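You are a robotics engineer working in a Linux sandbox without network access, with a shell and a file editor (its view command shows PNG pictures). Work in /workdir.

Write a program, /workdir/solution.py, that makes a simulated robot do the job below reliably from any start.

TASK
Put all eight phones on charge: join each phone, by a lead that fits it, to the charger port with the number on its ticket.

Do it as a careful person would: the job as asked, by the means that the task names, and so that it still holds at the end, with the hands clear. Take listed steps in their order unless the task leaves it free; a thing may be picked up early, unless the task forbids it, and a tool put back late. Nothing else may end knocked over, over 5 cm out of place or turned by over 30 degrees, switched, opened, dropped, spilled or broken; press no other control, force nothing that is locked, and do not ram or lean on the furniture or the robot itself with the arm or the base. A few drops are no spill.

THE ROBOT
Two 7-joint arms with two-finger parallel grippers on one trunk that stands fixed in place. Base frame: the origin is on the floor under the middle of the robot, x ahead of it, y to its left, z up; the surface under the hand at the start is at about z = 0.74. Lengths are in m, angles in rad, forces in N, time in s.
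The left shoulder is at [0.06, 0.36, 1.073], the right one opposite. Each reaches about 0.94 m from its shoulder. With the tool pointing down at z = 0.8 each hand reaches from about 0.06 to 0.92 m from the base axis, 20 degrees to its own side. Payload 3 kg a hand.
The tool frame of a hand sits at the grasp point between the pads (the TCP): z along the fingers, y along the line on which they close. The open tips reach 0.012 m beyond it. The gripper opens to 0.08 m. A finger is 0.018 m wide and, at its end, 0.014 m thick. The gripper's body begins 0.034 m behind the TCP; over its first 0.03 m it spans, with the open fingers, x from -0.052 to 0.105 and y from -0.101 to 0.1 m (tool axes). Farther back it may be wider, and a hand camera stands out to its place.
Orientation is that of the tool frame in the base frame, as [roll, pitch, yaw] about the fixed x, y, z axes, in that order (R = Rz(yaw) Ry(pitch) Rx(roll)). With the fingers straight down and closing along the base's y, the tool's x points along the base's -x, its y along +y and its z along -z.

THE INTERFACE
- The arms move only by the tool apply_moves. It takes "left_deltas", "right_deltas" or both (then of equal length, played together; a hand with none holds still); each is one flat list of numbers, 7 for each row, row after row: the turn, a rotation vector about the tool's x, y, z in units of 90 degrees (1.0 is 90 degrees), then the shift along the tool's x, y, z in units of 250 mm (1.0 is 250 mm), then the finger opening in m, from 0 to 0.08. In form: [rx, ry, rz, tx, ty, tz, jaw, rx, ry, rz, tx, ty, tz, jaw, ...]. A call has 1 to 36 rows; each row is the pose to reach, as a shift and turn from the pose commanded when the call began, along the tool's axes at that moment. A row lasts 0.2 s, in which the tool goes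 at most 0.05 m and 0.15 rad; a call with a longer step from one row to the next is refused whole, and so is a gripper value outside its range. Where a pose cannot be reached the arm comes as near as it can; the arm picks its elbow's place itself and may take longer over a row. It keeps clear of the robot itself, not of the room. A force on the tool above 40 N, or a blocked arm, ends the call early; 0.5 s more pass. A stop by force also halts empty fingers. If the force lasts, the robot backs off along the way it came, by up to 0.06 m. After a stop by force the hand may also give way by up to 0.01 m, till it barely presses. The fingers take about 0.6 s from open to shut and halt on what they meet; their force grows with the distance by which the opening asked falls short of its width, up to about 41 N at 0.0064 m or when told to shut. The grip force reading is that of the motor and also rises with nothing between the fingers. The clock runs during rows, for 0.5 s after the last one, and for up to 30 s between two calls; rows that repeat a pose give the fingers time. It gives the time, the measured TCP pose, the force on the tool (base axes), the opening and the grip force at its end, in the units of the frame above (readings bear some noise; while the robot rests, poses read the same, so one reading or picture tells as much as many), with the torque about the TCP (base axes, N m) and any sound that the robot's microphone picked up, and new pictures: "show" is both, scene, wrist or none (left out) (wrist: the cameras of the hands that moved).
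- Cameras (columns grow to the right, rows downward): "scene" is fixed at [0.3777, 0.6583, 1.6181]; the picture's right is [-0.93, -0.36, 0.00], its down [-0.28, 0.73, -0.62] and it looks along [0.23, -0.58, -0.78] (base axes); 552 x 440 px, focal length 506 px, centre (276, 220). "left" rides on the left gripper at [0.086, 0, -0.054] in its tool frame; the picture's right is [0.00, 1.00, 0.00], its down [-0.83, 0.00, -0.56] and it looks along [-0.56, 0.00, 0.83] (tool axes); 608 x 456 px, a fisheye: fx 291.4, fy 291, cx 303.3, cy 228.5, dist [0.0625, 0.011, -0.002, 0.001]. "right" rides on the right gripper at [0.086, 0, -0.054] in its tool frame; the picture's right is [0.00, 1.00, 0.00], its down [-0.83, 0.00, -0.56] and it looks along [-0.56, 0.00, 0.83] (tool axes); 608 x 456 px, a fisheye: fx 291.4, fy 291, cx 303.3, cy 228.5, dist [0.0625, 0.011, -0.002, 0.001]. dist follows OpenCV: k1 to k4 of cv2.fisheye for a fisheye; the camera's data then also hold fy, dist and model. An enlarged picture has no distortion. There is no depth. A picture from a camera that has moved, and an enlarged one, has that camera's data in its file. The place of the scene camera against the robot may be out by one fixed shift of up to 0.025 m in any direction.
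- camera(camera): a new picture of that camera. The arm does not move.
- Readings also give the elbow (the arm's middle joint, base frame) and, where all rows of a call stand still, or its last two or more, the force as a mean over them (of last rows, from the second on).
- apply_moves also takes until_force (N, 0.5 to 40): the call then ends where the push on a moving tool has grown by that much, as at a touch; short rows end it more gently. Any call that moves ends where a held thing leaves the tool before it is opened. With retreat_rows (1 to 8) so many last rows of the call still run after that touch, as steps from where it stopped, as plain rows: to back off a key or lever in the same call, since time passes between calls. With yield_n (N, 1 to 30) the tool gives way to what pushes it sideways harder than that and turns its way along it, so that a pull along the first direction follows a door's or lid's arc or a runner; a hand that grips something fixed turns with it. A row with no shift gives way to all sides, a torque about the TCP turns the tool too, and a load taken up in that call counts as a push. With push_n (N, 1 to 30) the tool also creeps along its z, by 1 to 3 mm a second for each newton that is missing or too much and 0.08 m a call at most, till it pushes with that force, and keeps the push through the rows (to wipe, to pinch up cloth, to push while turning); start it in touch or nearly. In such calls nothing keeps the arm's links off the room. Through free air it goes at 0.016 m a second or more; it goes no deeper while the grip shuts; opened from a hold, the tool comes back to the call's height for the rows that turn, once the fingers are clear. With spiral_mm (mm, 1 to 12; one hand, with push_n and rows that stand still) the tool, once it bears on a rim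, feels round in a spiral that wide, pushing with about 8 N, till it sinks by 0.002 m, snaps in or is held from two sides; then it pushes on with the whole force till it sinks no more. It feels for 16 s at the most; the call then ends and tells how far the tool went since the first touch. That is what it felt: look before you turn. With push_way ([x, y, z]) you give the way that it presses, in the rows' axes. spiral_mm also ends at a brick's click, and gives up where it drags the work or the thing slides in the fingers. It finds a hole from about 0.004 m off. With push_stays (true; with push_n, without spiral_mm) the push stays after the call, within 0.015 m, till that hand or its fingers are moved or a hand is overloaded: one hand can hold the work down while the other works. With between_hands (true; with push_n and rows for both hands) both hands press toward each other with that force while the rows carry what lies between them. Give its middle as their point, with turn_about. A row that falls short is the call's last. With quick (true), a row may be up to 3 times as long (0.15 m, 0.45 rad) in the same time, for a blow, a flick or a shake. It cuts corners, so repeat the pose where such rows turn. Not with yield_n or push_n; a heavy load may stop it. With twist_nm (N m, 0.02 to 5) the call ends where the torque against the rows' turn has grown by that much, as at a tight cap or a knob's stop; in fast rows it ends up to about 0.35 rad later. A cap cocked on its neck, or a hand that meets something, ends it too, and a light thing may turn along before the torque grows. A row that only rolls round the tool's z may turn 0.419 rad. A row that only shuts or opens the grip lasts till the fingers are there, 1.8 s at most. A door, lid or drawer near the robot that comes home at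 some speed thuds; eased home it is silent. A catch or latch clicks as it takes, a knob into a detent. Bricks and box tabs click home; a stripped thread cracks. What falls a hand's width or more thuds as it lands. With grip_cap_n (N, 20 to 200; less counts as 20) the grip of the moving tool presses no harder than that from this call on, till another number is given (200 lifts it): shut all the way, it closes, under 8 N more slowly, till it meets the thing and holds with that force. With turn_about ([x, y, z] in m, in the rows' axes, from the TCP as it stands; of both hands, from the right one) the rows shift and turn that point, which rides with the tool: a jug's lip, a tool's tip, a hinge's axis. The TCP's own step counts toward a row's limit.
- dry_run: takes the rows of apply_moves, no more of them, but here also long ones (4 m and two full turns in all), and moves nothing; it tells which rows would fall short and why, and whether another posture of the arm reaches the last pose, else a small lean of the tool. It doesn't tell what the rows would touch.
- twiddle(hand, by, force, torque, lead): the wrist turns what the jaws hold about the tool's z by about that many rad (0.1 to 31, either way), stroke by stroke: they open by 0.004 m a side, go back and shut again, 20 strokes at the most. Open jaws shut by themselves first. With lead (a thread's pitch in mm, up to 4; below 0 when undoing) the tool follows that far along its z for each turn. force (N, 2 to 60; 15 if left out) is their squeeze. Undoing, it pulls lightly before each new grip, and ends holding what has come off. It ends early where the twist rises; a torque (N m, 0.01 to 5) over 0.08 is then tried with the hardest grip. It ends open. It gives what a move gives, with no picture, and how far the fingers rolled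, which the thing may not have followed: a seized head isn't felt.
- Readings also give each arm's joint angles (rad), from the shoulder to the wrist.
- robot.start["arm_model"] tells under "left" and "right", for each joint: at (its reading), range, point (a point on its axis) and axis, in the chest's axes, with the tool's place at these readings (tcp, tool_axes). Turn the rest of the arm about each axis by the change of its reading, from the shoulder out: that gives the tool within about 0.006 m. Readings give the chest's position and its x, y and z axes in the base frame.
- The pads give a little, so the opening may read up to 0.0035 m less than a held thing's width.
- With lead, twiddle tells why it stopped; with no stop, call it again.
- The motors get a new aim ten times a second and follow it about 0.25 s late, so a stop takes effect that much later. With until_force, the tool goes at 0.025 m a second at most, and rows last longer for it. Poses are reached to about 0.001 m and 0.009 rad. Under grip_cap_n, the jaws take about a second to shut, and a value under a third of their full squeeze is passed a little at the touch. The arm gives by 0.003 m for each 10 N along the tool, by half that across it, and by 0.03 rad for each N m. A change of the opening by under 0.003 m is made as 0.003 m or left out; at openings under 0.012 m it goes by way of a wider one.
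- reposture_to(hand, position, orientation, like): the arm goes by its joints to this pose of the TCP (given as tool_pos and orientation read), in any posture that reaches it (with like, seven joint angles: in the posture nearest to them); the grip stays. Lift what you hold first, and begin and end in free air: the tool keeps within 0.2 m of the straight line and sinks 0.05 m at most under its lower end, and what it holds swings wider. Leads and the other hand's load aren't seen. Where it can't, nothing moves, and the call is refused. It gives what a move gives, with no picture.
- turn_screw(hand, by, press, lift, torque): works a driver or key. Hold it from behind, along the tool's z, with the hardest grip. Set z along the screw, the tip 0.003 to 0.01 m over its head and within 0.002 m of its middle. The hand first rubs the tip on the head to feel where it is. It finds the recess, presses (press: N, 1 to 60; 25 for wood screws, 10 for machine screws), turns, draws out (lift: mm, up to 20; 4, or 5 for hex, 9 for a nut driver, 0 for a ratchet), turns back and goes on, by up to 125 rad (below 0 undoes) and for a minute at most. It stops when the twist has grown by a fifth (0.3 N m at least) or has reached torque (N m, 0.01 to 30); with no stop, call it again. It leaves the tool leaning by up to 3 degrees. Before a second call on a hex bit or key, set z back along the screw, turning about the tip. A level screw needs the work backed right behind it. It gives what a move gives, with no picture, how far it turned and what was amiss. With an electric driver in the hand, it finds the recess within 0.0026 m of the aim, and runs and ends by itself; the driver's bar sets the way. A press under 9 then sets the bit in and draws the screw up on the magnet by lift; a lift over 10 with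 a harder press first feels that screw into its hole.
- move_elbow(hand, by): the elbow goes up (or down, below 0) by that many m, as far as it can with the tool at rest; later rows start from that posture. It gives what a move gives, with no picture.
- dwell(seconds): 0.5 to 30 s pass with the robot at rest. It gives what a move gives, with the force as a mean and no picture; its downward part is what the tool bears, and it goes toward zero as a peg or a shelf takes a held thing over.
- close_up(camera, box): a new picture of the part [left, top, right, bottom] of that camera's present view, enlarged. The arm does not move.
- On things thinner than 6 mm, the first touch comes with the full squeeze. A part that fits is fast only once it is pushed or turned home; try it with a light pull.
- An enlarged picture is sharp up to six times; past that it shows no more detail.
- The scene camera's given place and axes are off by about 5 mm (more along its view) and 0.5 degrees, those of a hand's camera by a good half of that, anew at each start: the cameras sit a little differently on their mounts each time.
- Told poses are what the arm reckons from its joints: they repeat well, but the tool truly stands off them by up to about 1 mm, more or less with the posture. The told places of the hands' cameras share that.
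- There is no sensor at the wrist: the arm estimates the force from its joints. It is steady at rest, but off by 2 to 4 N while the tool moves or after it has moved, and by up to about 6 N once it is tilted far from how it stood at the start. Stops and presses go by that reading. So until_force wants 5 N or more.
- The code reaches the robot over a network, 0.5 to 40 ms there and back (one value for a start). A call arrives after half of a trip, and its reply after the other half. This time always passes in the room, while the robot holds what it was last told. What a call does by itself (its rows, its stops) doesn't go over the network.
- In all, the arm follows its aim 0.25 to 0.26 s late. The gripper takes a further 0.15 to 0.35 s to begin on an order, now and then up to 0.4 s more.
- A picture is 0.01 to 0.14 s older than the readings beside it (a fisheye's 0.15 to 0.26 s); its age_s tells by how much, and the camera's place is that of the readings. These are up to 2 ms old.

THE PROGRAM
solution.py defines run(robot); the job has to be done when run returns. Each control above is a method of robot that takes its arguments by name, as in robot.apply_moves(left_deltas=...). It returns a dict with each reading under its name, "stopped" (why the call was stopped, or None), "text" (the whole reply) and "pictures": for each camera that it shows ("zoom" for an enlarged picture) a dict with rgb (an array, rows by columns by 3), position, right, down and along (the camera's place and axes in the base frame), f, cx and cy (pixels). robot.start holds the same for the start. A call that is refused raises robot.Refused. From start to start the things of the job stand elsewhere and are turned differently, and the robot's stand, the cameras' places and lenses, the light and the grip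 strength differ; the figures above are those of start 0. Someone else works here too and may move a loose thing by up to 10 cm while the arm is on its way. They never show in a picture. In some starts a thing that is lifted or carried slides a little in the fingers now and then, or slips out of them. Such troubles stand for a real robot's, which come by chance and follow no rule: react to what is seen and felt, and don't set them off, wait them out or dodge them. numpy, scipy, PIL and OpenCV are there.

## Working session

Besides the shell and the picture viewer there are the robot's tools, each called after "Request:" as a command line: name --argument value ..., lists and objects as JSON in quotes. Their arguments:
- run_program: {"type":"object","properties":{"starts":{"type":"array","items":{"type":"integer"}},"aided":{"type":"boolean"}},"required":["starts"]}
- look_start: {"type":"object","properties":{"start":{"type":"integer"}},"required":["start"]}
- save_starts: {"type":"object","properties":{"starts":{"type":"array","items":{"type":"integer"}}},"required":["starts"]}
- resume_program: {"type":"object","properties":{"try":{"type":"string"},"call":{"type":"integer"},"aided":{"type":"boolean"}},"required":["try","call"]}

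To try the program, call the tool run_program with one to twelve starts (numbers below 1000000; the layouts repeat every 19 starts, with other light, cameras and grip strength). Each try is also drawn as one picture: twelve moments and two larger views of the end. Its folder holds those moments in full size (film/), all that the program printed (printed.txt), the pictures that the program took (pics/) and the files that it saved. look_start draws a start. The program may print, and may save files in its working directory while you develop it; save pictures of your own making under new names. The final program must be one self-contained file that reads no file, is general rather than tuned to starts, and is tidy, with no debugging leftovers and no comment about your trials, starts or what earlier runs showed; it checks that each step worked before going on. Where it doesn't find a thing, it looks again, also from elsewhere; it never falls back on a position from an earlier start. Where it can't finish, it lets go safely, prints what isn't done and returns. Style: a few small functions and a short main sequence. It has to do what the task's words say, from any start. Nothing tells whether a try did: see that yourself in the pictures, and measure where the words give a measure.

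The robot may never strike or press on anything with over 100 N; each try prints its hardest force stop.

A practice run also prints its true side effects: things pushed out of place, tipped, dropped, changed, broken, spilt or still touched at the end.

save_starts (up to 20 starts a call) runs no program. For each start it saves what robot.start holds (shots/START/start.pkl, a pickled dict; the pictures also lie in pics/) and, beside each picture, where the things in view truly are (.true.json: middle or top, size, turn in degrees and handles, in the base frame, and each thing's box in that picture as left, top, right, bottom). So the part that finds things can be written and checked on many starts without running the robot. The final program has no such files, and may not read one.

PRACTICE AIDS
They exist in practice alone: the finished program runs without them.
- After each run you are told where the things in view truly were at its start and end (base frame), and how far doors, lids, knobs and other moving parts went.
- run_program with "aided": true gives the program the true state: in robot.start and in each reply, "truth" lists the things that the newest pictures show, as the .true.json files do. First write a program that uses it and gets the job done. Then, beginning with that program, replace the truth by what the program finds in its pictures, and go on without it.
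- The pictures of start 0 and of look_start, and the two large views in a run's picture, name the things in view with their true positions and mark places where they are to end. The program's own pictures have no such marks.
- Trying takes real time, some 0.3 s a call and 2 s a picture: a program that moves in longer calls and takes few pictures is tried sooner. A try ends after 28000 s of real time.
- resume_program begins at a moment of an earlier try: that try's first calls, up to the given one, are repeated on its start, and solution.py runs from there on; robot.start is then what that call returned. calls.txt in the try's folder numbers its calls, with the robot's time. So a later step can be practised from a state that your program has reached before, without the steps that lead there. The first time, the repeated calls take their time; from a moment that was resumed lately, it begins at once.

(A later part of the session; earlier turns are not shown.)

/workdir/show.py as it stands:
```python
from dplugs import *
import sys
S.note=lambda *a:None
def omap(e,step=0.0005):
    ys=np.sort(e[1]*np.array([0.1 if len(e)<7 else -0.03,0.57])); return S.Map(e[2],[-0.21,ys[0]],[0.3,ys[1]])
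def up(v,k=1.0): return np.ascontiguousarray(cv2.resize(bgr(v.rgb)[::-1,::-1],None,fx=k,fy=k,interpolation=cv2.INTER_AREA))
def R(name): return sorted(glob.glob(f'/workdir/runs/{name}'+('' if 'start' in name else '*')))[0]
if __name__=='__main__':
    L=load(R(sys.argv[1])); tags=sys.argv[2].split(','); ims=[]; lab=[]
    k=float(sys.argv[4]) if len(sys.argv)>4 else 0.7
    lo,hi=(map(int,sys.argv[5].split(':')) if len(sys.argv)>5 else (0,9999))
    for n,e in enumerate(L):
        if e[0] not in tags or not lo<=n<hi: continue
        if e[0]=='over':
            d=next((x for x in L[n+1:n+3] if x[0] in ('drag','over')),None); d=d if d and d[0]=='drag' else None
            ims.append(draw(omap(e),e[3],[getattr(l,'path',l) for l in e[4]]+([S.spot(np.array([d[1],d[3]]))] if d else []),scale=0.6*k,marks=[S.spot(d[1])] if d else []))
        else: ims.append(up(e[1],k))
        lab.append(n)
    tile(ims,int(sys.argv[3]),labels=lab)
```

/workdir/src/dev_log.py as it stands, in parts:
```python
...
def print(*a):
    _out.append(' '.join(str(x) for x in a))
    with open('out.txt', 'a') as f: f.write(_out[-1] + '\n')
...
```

```bash
cd /workdir; cat src/g_check.py; cat runs/089_start57/out.txt | cut -c1-260 | head -120; cat rv.py dv.py
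```

```text
# ---------------------------------------------------------------- the phones, and keeping them in order

FLUSH = 0.0011      # how far a plug that is home may seem to stand out
SHOWS = {'A': 0.5, 'C': 0.38, 'round': 0.35}    # how plainly the outline of a plug in its port shows at least
ON_BRACKETS = np.array([0, 0, 0.004, 0, -0.03, 0])      # how a phone's pose differs while its front lies on the brackets


class Phone:
    """A phone, and for the two ends of its lead: their kinds of plug, their ports and whether they sit in them."""

    def __init__(self, ticket, socket, port):
        self.number, self.face, self.kinds = ticket.number, ticket.face, KINDS[:2] if socket == 'C' else KINDS[2:]
        self.home, self.to_port = np.r_[ticket.middle, 0, 0, 0], port - ticket.middle
        self.seated, self.presses, self.fetches = [False, False], [0, 0], 0
        self.lies(self.home, astray=False)

    def lies(self, pose, astray):
        """Note the pose of the phone's ticket, and whether that is out of its cradle."""
        self.pose, self.axes, self.astray = pose, turn(*pose[3:]), astray
        self.ports = (CHARGER_PORTS[self.number - 1], pose[:3] + self.axes @ self.to_port)


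def unfinished(phones):
    return [phone for phone in phones if not all(phone.seated)]


def find_phone(arm, slot, ticket):
    """Look at a phone's end, from further views if need be, for the kind and place of the port halfway up it."""
    for offset in ([-0.05, 0, 0.06], [-0.07, 0.02, 0.06], [-0.04, -0.02, 0.09]):
        arm.go(slot + offset, tool_axes(), rest=2)
        view = arm.look(slot + 0.006 * UP, 0.03)
        finds = {name: find_port(view, slot + height * UP, name) for name, height in PORT_HEIGHTS.items()}
        name = max(finds, key=lambda name: finds[name][1] - 80 * abs(2 * PORT_HEIGHTS[name] - (ticket.middle - slot)[2]))
        note('phone', view, slot); print('phone', ticket.number, name, finds[name][0], [round(float(f[1]), 2) for f in finds.values()], ticket.middle - slot)  # dev
        if finds[name][1] > PLAIN:
            return Phone(ticket, name, finds[name][0])
    return Phone(ticket, name, slot + PORT_HEIGHTS[name] * UP)


def find_phones(arm, tickets):
    """The phones on this arm's side, in the order of work; the outer upper one is last, as all leads get drawn across it."""
    slots = [5, 0, 1, 4] if arm.side > 0 else [6, 3, 2, 7]
    arm.go(SLOTS[slots[0]] + [-0.05, 0, 0.15], tool_axes())
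    phones = [find_phone(arm, SLOTS[slot], tickets[slot]) for slot in slots]
    park(arm)
    return phones


def all_in_place(arm, phones):
    """Whether a glance from the post shows each ticket where it was last."""
    view = arm.look([phone.pose[:3] for phone in phones], 0.03)
    note('glance', view); print('glance', np.round([likeness([view], phone.face, phone.pose) for phone in phones], 2))  # dev
    return all(likeness([view], phone.face, phone.pose) > 0.35 for phone in phones)


def over_rack(arm, x, z, pitch):
    arm.jaw = 0.08
    arm.rise(0.18)
    arm.move(np.array([x, arm.side * 0.088, z]), tool_axes(0, pitch), rest=2)


def find_strays(arm, phones):
    """Look at the rack from two places, and note where phones have got to that no longer lie where they were."""
    views = []
    for post in ((0.15, 0.26, -0.3), (0.04, 0.25, -0.1)):
        over_rack(arm, *post)
        views.append(arm.look([[x, arm.side * y, z] for x, z in ((-0.1, 0), (0.2, 0.09)) for y in (-0.03, 0.24)]))
    note('top', *views, [(p.face, p.pose) for p in phones])  # dev
    for _ in phones:    # the plainest first, as one phone may hide another
        finds = [(*find_ticket(views, phone.face, arm.side, np.array([other.pose[:3] for other in phones if other is not phone])), phone)
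                 for phone in phones if likeness(views, phone.face, phone.pose) < 0.55]
        print('tickets', np.round([likeness(views, p.face, p.pose) for p in phones], 2), [(p.number, round(float(s), 2), (q - p.home).round(3)) for s, q, p in finds])  # dev
        finds = [find for find in finds if find[0] > 0.7 and abs(flat(find[1] - find[2].pose)) > 0.003]
        if finds:
            _, pose, phone = max(finds, key=lambda find: find[0])
            phone.lies(pose, astray=abs(flat(pose - phone.home)) > 0.003)
        if len(finds) < 2:
            break
    return [phone for phone in phones if likeness(views, phone.face, phone.pose) > 0.2]


def can_slide_back(phone):
    """Whether a stray phone still lies on its shelf with its far end, roughly straight and within the hand's reach."""
    far_end = phone.pose[:3] + 0.1 * phone.axes[:, 0]
    return phone.fetches < 3 and abs(phone.pose[3]) < 0.7 and far_end[2] > phone.home[2] - 0.012 and phone.pose[0] < phone.home[0] + 0.04


def grip_phone(arm, phone):
    """Take a phone by its sides, close behind its port."""
    axes, behind = phone.axes @ tool_axes(0, 0.4), np.clip(0.04 + phone.home[0] - phone.pose[0], 0.014, 0.04)
    pos = phone.ports[1] + phone.axes @ [behind, 0, 0.001] - FINGER_TIP * axes[:, 2]
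    arm.jaw = 0.08 if phone.kinds[1].name == 'C' else 0.062
    arm.go(spot(flat(pos) - 0.05, 0.22), axes)
    arm.go(pos + [-0.005, 0, 0.022], axes, step=0.025)
    arm.move(pos, axes, until_force=10, rest=1)
    print('at phone', (1e3 * (arm.pos - pos)).round(1))  # dev
    if arm.pos[2] < pos[2] + 0.004:
        arm.grip(0)
    print('at phone', arm.width); note('g', arm.look(arm.pos + arm.axes @ [-0.006, 0, 0.008], 0.06))  # dev
    if arm.jaw or arm.width < 0.04:
        raise Failed(f'the fingers did not get hold of phone {phone.number}')


def press(arm, goal):
    """Push the held plug firmly, no farther than the arm gives beyond goal."""
    for force in (9, 24):
        arm.move(np.array([goal + 0.011, *arm.pos[1:]]), until_force=force, step=0.001)
        print('press', force, arm.reply['stopped'] is not None, round(1e3 * (arm.pos[0] - goal), 1))  # dev


def put_back(arm, phone):
    """Slide a stray phone into its cradle as far as it goes: by its plug if that lies before the cradle, else by its sides."""
    phone.fetches += 1
    shift = phone.pose - phone.home
    by_plug = phone.seated[1] and shift[0] < 0
    print('PUT BACK', phone.number, shift, by_plug)  # dev
    if by_plug:
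        grip_seated(arm, phone, 1)
    else:
        grip_phone(arm, phone)
    axes, home = phone.axes.T @ arm.axes, phone.home[:3] + (arm.pos - phone.pose[:3]) @ phone.axes
    if shift[0] > -0.013 and abs(shift[1]) < 0.002 and abs(shift[3]) < 0.04:    # still between its brackets
        arm.move(np.array([home[0] - 0.004 * np.sign(shift[0]), *arm.pos[1:]]), until_force=8, step=0.002)
    else:
        lift = 0.005 + 0.01 * ramp(-shift[0], 0.02, 0.07) * (abs(shift[1]) > 0.003)    # to pass sideways over a bracket
        before = home + [min(shift[0], -0.02), 0, lift]
        for pos in (spot(flat(arm.pos), max(arm.pos[2], before[2])), before):
            arm.move(pos, turn(0, (0.005 - lift) / 0.14) @ axes if pos is before else None, until_force=10, step=0.003)
            print('lined', arm.reply['stopped'] is not None, (1e3 * (arm.pos - home)).round(1))  # dev
        arm.move(home + [0.002, 0, 0.0045], turn(0, -0.03 * (not by_plug)) @ axes, until_force=8, step=0.002)
    short = min(arm.pos[0] - home[0], 0)
    print('slid', arm.reply['stopped'] is not None, (1e3 * (arm.pos - home)).round(1)); note('g', arm.look(arm.pos + arm.axes @ [-0.006, 0, 0.008], 0.06))  # dev
    if by_plug and short > -0.02:
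        press(arm, arm.pos[0] + 0.002)
    release(arm, 0.004 if by_plug else 0.012)
    phone.lies(phone.home + (short < -0.003) * (ON_BRACKETS + [short, 0, 0, 0, 0, 0]), astray=short < -0.02)


def stands_out(view, phone):
    """How plainly a phone's plug shows from above, and how far it stands out, measured from the ticket."""
    shifts = [np.array([x, y, 0, 0, 0, 0]) for x, y in product(span(0.003, 0.00025), span(0.002, 0.001))]
    shift = max(shifts, key=lambda shift: likeness([view], phone.face, phone.pose + shift))
    return seat(view, phone.kinds[1], phone.ports[1] + shift[:3])


def loose_plugs(arm, phones):
    """The plugs that ought to be home but don't show so, from the front or from above; each as (phone, end)."""
    plugs = [(phone, end) for phone in phones for end in (0, 1) if phone.seated[end] and not (end and phone.astray)]
    over_rack(arm, -0.02, 0.2, 0.2)
    views = {(phone, end): arm.look(phone.ports[end] - [BODY, 0, 0], 0.032) for phone, end in plugs}
    for (phone, end), view in views.items(): note('check', view, phone.ports[end], phone.kinds[end].name, True)  # dev
    shows = {(phone, end): seat(view, phone.kinds[end], phone.ports[end])[0] for (phone, end), view in views.items()}
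    front = dict(shows); gaps = {}  # dev
    for upper, post in ((False, (0.06, 0.22, -0.15)), (True, (0.15, 0.24, -0.3))):
        over_rack(arm, *post)
        for phone in (phone for phone, end in plugs if end and upper == (phone.home[2] > 0.06)):
            view = arm.look(phone.ports[1] + [0.016, 0, 0], 0.05)
            plain, out = stands_out(view, phone)
            note('gap', view, phone.ports[1], plain, out); gaps[phone, 1] = '/%.2f/%.1f' % (plain, out * 1e3)  # dev
            shows[phone, 1] = 0 if plain > SHOWS[phone.kinds[1].name] and out > FLUSH else max(shows[phone, 1], plain)
    print('seats', ' '.join('%d%s:%.2f%s' % (p.number, 'Ap'[e], front[p, e], gaps.get((p, e), '')) for p, e in plugs))  # dev
    return [(phone, end) for phone, end in plugs if shows[phone, end] < SHOWS[phone.kinds[end].name]]


def mend_one(arm, phones):
    """Put one stray phone back or press one loose plug home; gives whether there was any to do."""
    seen = find_strays(arm, phones)
    for phone in sorted(seen, key=lambda phone: -phone.pose[2]):
        if phone.astray and can_slide_back(phone):
            put_back(arm, phone)
            return True
    for phone, end in loose_plugs(arm, phones):
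        if phone.presses[end] < 2 and (phone in seen or not end):
            phone.presses[end] += 1
            print('PRESS', phone.number, end)  # dev
            grip_seated(arm, phone, end)
            press(arm, arm.pos[0] + 0.002)
            release(arm, 0.004)
            return True
    return False


def mend(arm, phones):
    """Look at the phones and their plugs, and put right what is amiss, till nothing is left that can be."""
    for _ in range(10):
        try:
            if not mend_one(arm, phones):
                return
        except Failed as failure:
            print(f'{failure}; looking again')
            let_go(arm, 0.004)
phone 2 round [0.1    0.0437 0.082 ] [0.09, 0.89] [ 0.0364 -0.0001  0.0151]
phone 3 C [0.     0.1317 0.0293] [1.11, 0.32] [ 0.0365 -0.0002  0.0103]
phone 1 C [0.     0.0442 0.0296] [1.54, 0.24] [0.0365 0.     0.0101]
phone 4 C [0.1    0.1317 0.0793] [0.91, 0.15] [ 0.0366 -0.0001  0.01  ]
phone 7 C [ 0.1    -0.0444  0.079 ] [0.99, 0.11] [0.0365 0.     0.01  ]
phone 8 C [ 0.     -0.1308  0.029 ] [1.21, 0.4] [0.0365 0.0002 0.0101]
phone 6 round [ 0.     -0.0438  0.0315] [0.12, 1.52] [0.0365 0.0001 0.0152]
phone 5 C [ 0.1    -0.1322  0.0791] [1.13, 0.16] [0.0365 0.0001 0.0099]
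glance [0.86 0.94 0.95 0.96]
#9 leads 78 [('AC', 7), ('AC', 5), ('AC', 5), ('Ar', 6)] 8
choices 0.0 1.2 1.2
choices 0.0 0.0 0.0
choices 0.0 0.0 0.0
choices 1.0 0.5 3.5
way grip ['grip', 'grip', 'start over'] 0 [0.2524 0.3842 0.004 ] -0.32
close A 0 at [0.2521 0.3837 0.0043] d [-0.2 -0.4  0.3] hd -0.33 yaw -0.32 roll 0.02 pitch -0.02 low 0.6 score 0.88 [0.88, 0.88, 0.88, 0.88, 0.88, 0.88, 0.88, 0.88, 0.88, 0.38, 0.68, 0.43]
down [-1.1 -0.3 -0.1] False depth 3.8
width 15.3 of 16.1
hang (0.15+0.38j)
#12 port lift -0.4 aside 0.5 score 0.69 0.0153
push 9 True [ 3.2 -0.   0.8] []
push 24 True [ 9.6 -0.2 -0. ] ['heard: snap']
== in 3 0 124
glance [0.76 0.92 0.94 0.87]
#15 leads 128 [('AC', -1), ('AC', -2), ('A*C', 25), ('Ar', -3)] 7
choices 0.0 1.2 1.2
choices 0.6 0.0 1.8
way pull ['pull', 'grip', 'start over'] 0 [0.1218 0.3895 0.0035] 1.74
drag [ 0.612+0.j     0.13 +0.349j -1.282+0.j     0.14 +0.32j  -1.223+0.j   ]
cable 0.0125 0.002
dragged False 0.001
glance [0.67 0.86 0.8  0.81]
#18 leads 153 [('AC', -1), ('AC', -3), ('A*C!', 26), ('Ar', -4)] 7
choices 0.0 1.2 1.2
choices 0.6 0.0 1.8
way pull ['grip', 'pull', 'start over'] 1 [0.1246 0.3578 0.006 ] 1.95
drag [19.274+0.j     0.175+0.255j -1.226+0.j     0.   +0.24j  -2.126+0.j   ]
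cable 0.0194 0.0
the fingers did not close on the cable alone; looking again
glance [0.81 0.94 0.96 0.89]
#21 leads 175 [('AC', -1), ('AC', -3), ('A*C!', 17), ('Ar', -4)] 7
choices 0.0 1.2 1.2
choices 0.6 0.0 1.8
way start ['grip', 'pull', 'start over'] 2 [0.1243 0.3569 0.006 ] 1.95
fetch back [True, False]
at plug [-0.1 -0.2  0.8]
at plug 0.0153
  !! 190.6 left [0.183  0.0483 0.1447] None ['heard: pop']
upended [ 0.   -0.01  0.  ] [-0.084, -0.075, -0.019, 2.115, 1.627, 1.302, -2.03]
hang (0.13+0.37j)
#24 port lift -0.2 aside 0.4 score 0.33 0.0153
push 9 True [ 3.4 -0.   0. ] ['heard: pop']
push 24 True [ 8.9 -0.2 -0.1] ['heard: pop', 'heard: snap']
== in 3 0 225
tickets [0.88 0.97 0.96 0.91] []
seats 3A:0.85
#28 leads 241 [('AC', -3), ('AC', -1), ('A*C!', 25), ('Ar', -3)] 7
choices 0.6 0.0 1.8
choices 0.0 1.2 1.2
way pull ['pull', 'grip', 'start over'] 0 [0.1082 0.3899 0.006 ] 1.9
drag [ 0.867+0.j     0.127+0.332j -1.164+0.j     0.12 +0.3j   -1.347+0.j   ]
cable 0.0126 0.002
dragged False 0.001
glance [0.86 0.97 0.96 0.89]
#31 leads 266 [('AC', -1), ('AC', -3), ('A*C!', 29), ('Ar', -4)] 7
choices 0.6 1.2 3.0
choices 1.2 0.0 3.6
way grip ['grip', 'grip', 'start over'] 0 [0.1077 0.3593 0.006 ] 1.7
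close C 0 at [0.1083 0.3602 0.0071] d [0.6 1.  1.1] hd 1.71 yaw 1.70 roll -1.57 pitch -0.11 low -0.2 score 0.74 [0.38, 0.39, 0.4, 0.73, 0.39, 0.74, 0.74, 0.29, 0.73, 0.74, 0.74, 0.74]
down [-0.8  0.2 -0.7] False depth 5.0
width 6.2 of 7.0
helper [ 0.1 -0.  -0. ] False roll 1.57
helper width 6.2
turned [-0.8 -0.2  0.4] width 6.2
regripped 11.2
#35 port lift 0.8 aside 0.9 score 0.79 0.0112
push 9 True [ 2.9 -0.2 -0.2] []
push 24 False [ 7.7 -0.  -0.1] ['heard: snap']
== in 3 1 338
glance [0.7  0.77 0.87 0.91]
#38 leads 343 [('AC', -2), ('AC', -4), ('Ar', -4)] 6
choices 0.0 1.2 1.2
choices 0.0 0.0 0.0
choices 0.0 0.0 0.0
way grip ['grip', 'grip', 'start over'] 0 [0.1525 0.4164 0.004 ] -0.08
close A 1 at [0.1525 0.4165 0.0046] d [-0.   0.1  0.6] hd -0.11 yaw -0.08 roll -0.07 pitch -0.01 low -0.1 score 0.48 [0.47, 0.47, 0.47, 0.48, 0.47, 0.47, 0.46, 0.47, 0.47, 0.47, 0.47, 0.29]
down [-0.1 -0.4 -0. ] False depth 4.0
width 15.3 of 16.5
hang (0.12+0.4j)
#41 port lift 0.0 aside 0.7 score 0.29 0.0153
push 9 True [ 3.  -0.3  0. ] []
push 24 True [ 9.1 -0.5  0.3] ['heard: snap']
== in 2 0 387
glance [0.8  0.96 0.96 0.89]
#44 leads 391 [('AC', -1), ('AC', -2), ('A*r', 25)] 5
choices 0.0 1.2 1.2
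choices 0.6 0.0 1.8
way grip ['grip', 'grip', 'start over'] 0 [0.0924 0.4054 0.0047] 1.92
close round 1 at [0.0935 0.4057 0.005 ] d [1.1 0.3 0.3] hd 1.92 yaw 1.84 roll 1.48 pitch 0.00 low -1.0 score 0.45 [0.45, 0.45, 0.45, 0.45, 0.45, 0.45]
down [ 0.1 -0.   0.1] False depth 4.4
width 8.7 of 10.2
#46 port lift -0.8 aside 0.9 score 0.76 0.0087
push 9 True [ 3.6 -0.1 -0. ] []
push 24 False [ 9.6 -0.4  0.1] ['heard: snap']
== in 2 1 429
glance [0.72 0.81 0.85 0.85]
#49 leads 434 [('AC', -1), ('AC', -3)] 4
choices 0.0 1.2 1.2
choices 0.0 0.0 0.0
way grip ['grip', 'grip', 'start over'] 0 [0.1952 0.3039 0.004 ] 0.27
close A 0 at [0.1964 0.304  0.0043] d [1.1 0.  0.3] hd 0.27 yaw 0.27 roll -0.04 pitch 0.00 low -0.1 score 0.87 [0.86, 0.87, 0.87, 0.87, 0.87, 0.86, 0.85, 0.85, 0.86, 0.69, 0.86, 0.24]
down [ 0.4 -0.6 -0.3] False depth 3.7
width 15.3 of 16.3
hang (0.12+0.4j)
#52 port lift -1.2 aside 0.5 score 0.66 0.0153
push 9 True [ 3.2 -0.4  0.4] []
push 24 True [10.  -0.3  0.5] ['heard: snap']
== in 1 0 478
glance [0.69 0.66 0.62 0.65]
#55 leads 481 [('AC', -2), ('A*C', 26)] 3
from show import *
ims=[];lab=[]
for r in sorted(glob.glob(f'/workdir/runs/{sys.argv[1]}*')):
    if len(sys.argv)>2 and r.split('start')[1] not in sys.argv[2:]: continue
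    if not os.path.exists(r+'/log.pkl'): continue
    vs=[(n,e) for n,e in enumerate(load(r)) if e[0]=='rackview']
    for n,e in vs[1:] if len(vs)>2 else vs: ims.append(up(e[1],0.8)); lab.append(f"{r.split('start')[1]}:{n}")
tile(ims,4,labels=lab)
from show import *
# dv.py run:idx,idx ... -> tiles
ims=[];lab=[]
k=float(sys.argv[1]); cols=int(sys.argv[2])
for a in sys.argv[3:]:
    r,ix=a.split(':'); L=load(R(r))
    for n in map(int,ix.split(',')):
        e=L[n]
        if e[0]=='over':
            d=next((x for x in L[n+1:n+3] if x[0] in ('drag','over')),None); d=d if d and d[0]=='drag' else None
            ims.append(draw(omap(e),e[3],[getattr(l,'path',l) for l in e[4]]+([S.spot(np.array([d[1],d[3]]))] if d else []),scale=0.6*k,marks=[S.spot(d[1])] if d else []))
        else: ims.append(up(e[1],k))
        lab.append(f'{r[-2:]}:{n}')
tile(ims,cols,labels=lab)
```

```bash
cd /workdir; sed -n 120,175p runs/089_start57/out.txt | cut -c1-260; python rv.py 089; ls runs/089_start57 runs/089_start57/film
```

```text
#55 leads 481 [('AC', -2), ('A*C', 26)] 3
choices 0.0 0.3 0.3
way grip ['grip', 'grip', 'start over'] 0 [0.0926 0.4063 0.0035] 1.94
close C 0 at [0.0941 0.4084 0.0044] d [1.5 2.1 0.9] hd 1.95 yaw 1.86 roll 0.18 pitch -0.01 low -0.5 score 0.90 [0.89, 0.89, 0.9, 0.9, 0.89, 0.89, 0.62, 0.62, 0.62, 0.54, 0.62, 0.4]
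down [-0.5  0.6 -0.4] False depth 3.8
width 11.2 of 13.1
#57 port lift 0.8 aside 0.7 score 0.97 0.0112
push 9 True [ 4.1 -0.3 -0.5] []
push 24 False [ 7.9 -0.3 -0.8] ['heard: snap']
== in 1 1 520
glance [0.76 0.69 0.83 0.78]
#60 leads 525 [('AC', -2)] 2
choices 0.0 0.0 0.0
way grip ['grip', 'grip', 'start over'] 0 [0.1225 0.3    0.004 ] -0.24
close A 0 at [0.1233 0.3009 0.0043] d [0.8 0.9 0.3] hd -0.24 yaw -0.24 roll -0.03 pitch -0.01 low -0.2 score 0.88 [0.88, 0.88, 0.88, 0.88, 0.88, 0.87, 0.88, 0.87, 0.87, 0.88, 0.87, 0.33]
down [-0.5  0.5  0.1] False depth 3.7
width 15.3 of 16.3
hang (0.12+0.39j)
  !! 555.3 left [0.1723 0.0148 0.1704] None ['heard: thud']
#63 port lift -0.4 aside 0.4 score 0.33 0.0153
push 9 True [ 2.9 -0.1 -0.1] ['heard: thud']
push 24 True [ 9.6 -0.2  0.1] ['heard: thud', 'heard: snap']
== in 4 0 569
glance [ 0.59  0.76 -0.02  0.8 ]
tickets [ 0.44  0.8  -0.05  0.74] [(2, 0.88, array([-0.001,  0.003,  0.002, -0.059, -0.032,  0.032])), (1, 0.49, array([-0.021, -0.003, -0.011, -1.616, -0.056,  0.273]))]
seats 2A:0.79 2p:0.30/0.45/-0.5 3A:0.84 3p:0.88/0.90/-0.5 1A:0.88 1p:0.03/0.15/3.5 4A:0.81
#77 leads 588 [('A*C', 25)] 1
way grip ['grip', 'grip', 'start over'] 0 [0.0866 0.3805 0.0035] 1.73
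close C 0 at [0.0876 0.3803 0.0037] d [ 1.  -0.2  0.2] hd 1.73 yaw 1.73 roll 0.03 pitch -0.00 low -0.2 score 0.89 [0.88, 0.89, 0.88, 0.88, 0.88, 0.38, 0.72, 0.88, 0.71, 0.88, 0.72, 0.72]
down [-0.2 -0.4  0.9] False depth 3.1
width 10.9 of 12.2
#79 port lift 0.0 aside 1.0 score 0.92 0.0109
push 9 True [3.8 0.1 0.1] ['heard: thud']
push 24 False [ 8.  -0.5  0.3] ['heard: thud', 'heard: snap']
== in 4 1 623
tickets [ 0.46  0.71 -0.06  0.71] [(2, 0.84, array([-0.001,  0.002,  0.001, -0.058, -0.034,  0.049])), (1, 0.49, array([-0.021, -0.004, -0.011, -1.626, -0.106,  0.248]))]
seats 2A:0.67 2p:0.27/0.47/-0.5 3A:0.78 3p:0.86/0.89/-0.5 1A:0.84 1p:0.03/0.15/3.5 4A:0.84 4p:0.77/0.76/-0.5
glance [0.87 0.86 0.77 0.86]
#96 leads 648 [('AC', 6), ('AC', 5), ('AC', 4), ('Ar', 19)] 8
choices 0.6 0.0 1.8
choices 0.0 0.0 0.0
choices 0.0 1.5 1.5
choices 2.9 1.5 10.2
way grip ['grip', 'grip', 'start over'] 0 [ 0.2404 -0.4426  0.004 ] -0.21
close A 0 at [ 0.2413 -0.4432  0.0044] d [ 0.8 -0.6  0.4] hd -0.21 yaw -0.21 roll -0.04 pitch -0.01 low -0.6 score 0.88 [0.87, 0.87, 0.87, 0.87, 0.87, 0.87, 0.88, 0.87, 0.87, 0.87, 0.87, 0.27]
down [-0.4 -0.9 -0.3] False depth 3.9
width 15.3 of 16.3
hang (0.12-0.4j)
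#99 port lift -0.6 aside -0.4 score 0.43 0.0153
push 9 True [3.8 0.2 0.4] ['heard: thud']
push 24 True [9.7 0.4 0.4] ['heard: thud', 'heard: snap']
== in 7 0 693
glance [0.94 0.96 0.87 0.96]
#102 leads 697 [('AC', -1), ('AC', -3), ('A*C', 25), ('Ar', 11)] 7
choices 1.8 0.0 5.4
choices 1.2 1.5 5.1
runs/089_start57:
calls.txt
film
film.png
log.pkl
nzoom.txt
out.txt
pics
printed.txt
solution.py
state.pkl

runs/089_start57/film:
00_0s.png
01_35s.png
02_85s.png
03_123s.png
04_184s.png
05_263s.png
06_408s.png
07_565s.png
08_696s.png
09_820s.png
10_1011s.png
11_1178s.png
```

View /workdir/view/t.png

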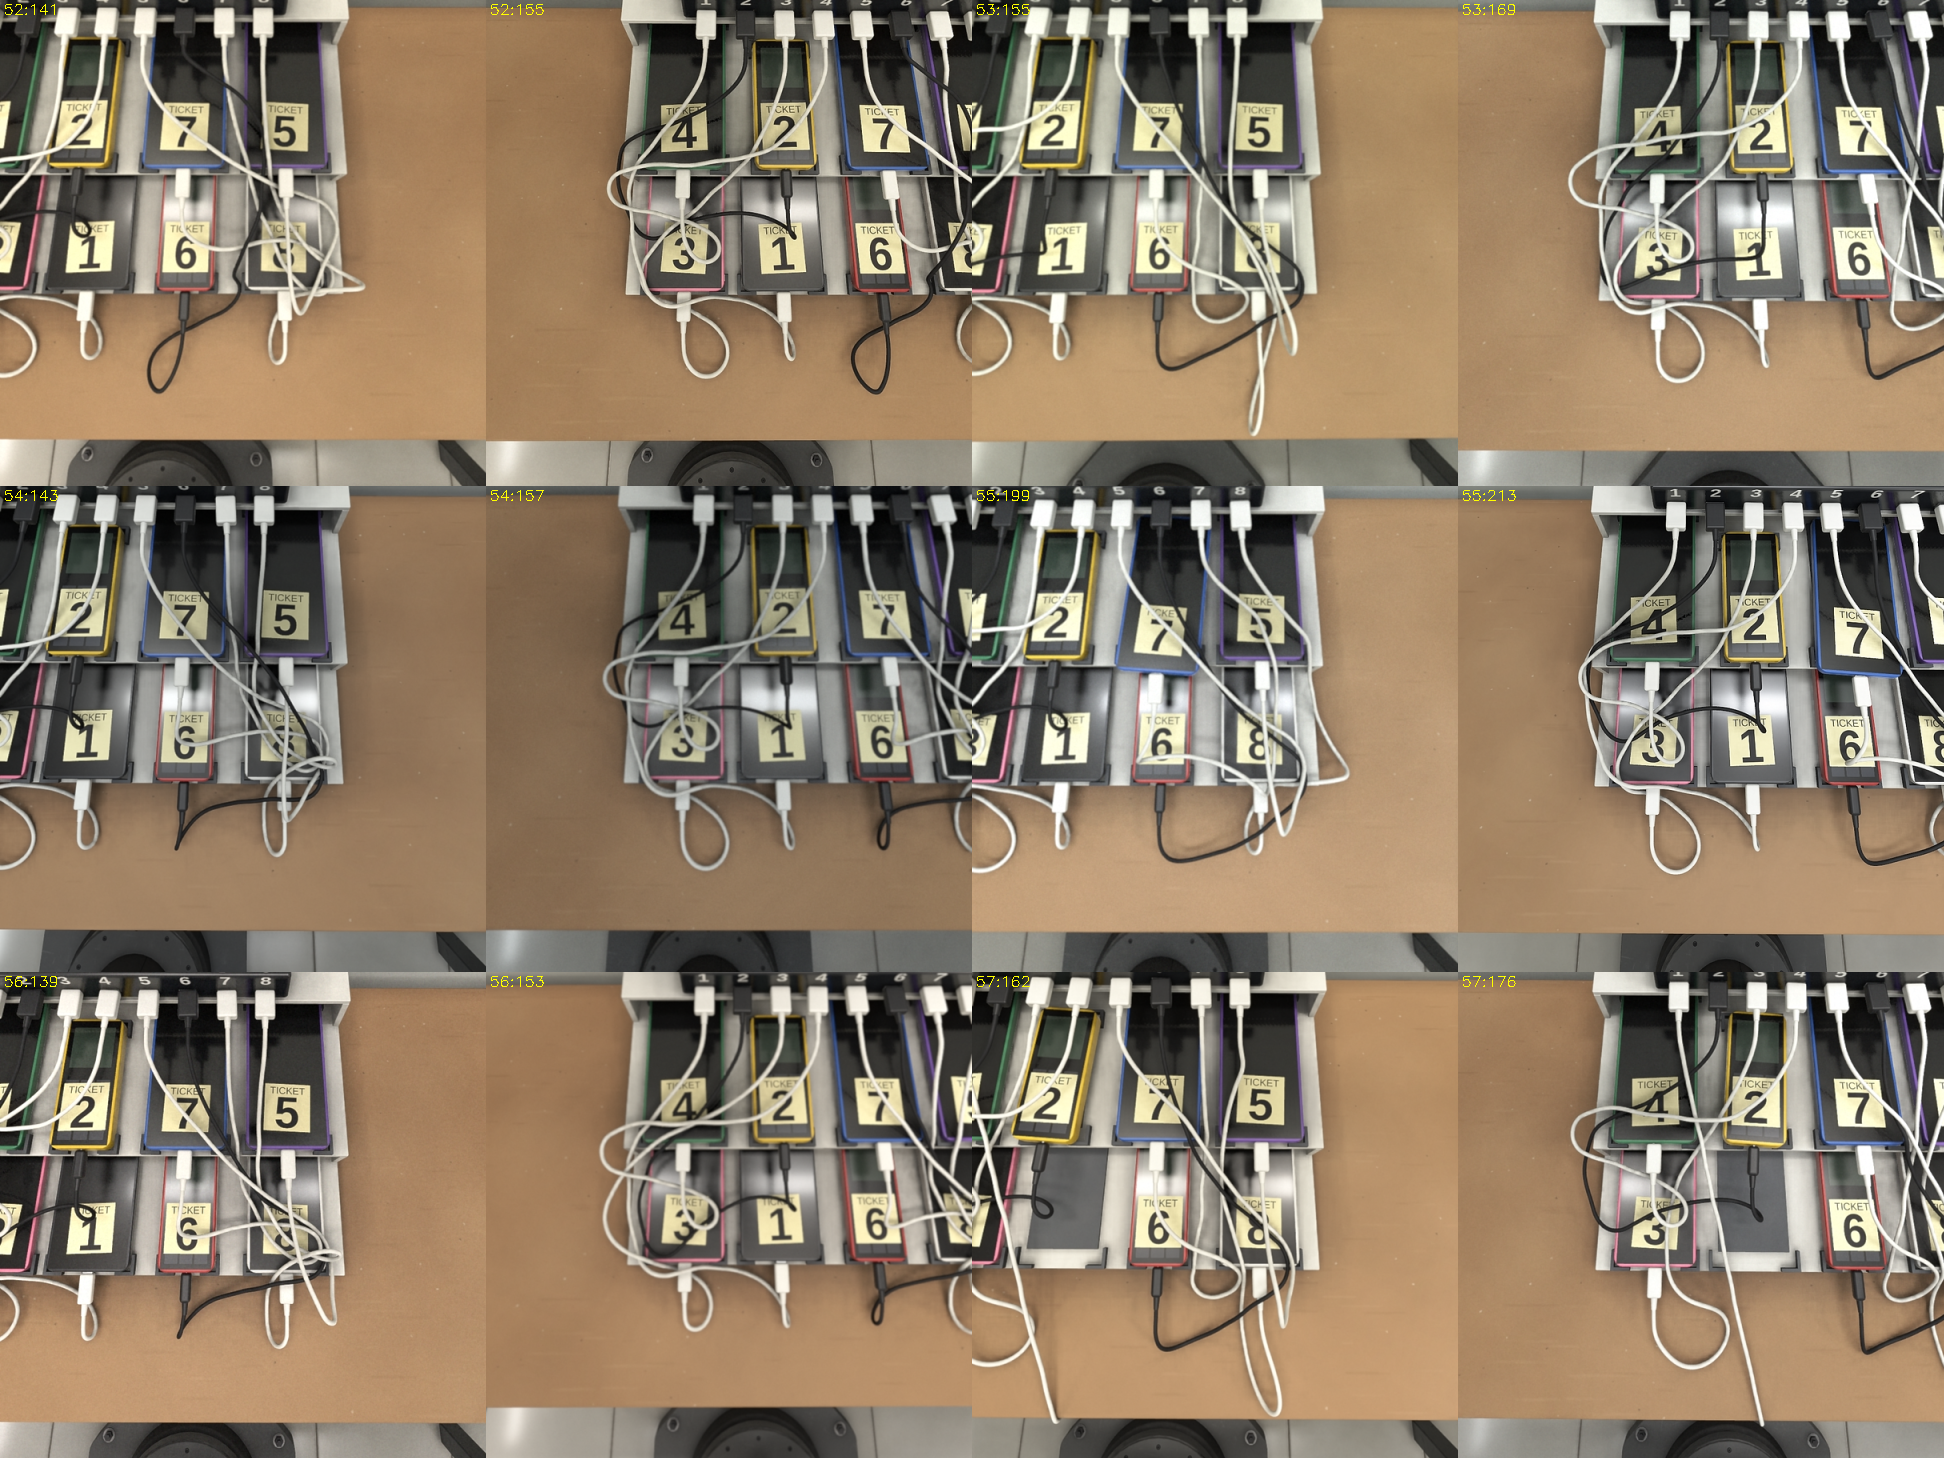

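```bash
cd /workdir; python - <<'E'
from PIL import Image
import glob
ims=[Image.open(f) for f in ['runs/089_start57/film/06_408s.png','runs/089_start57/film/07_565s.png','runs/089_start57/film/08_696s.png']]
print([i.size for i in ims])
w=sum(i.size[0] for i in ims); o=Image.new('RGB',(w,ims[0].size[1])); x=0
for i in ims: o.paste(i,(x,0)); x+=i.size[0]
o.save('view/u.png')
E
python dv.py 0.7 4 089_start57:54,59,60,62,63,64,65,66
```

```text
[(640, 400), (640, 400), (640, 400)]
```

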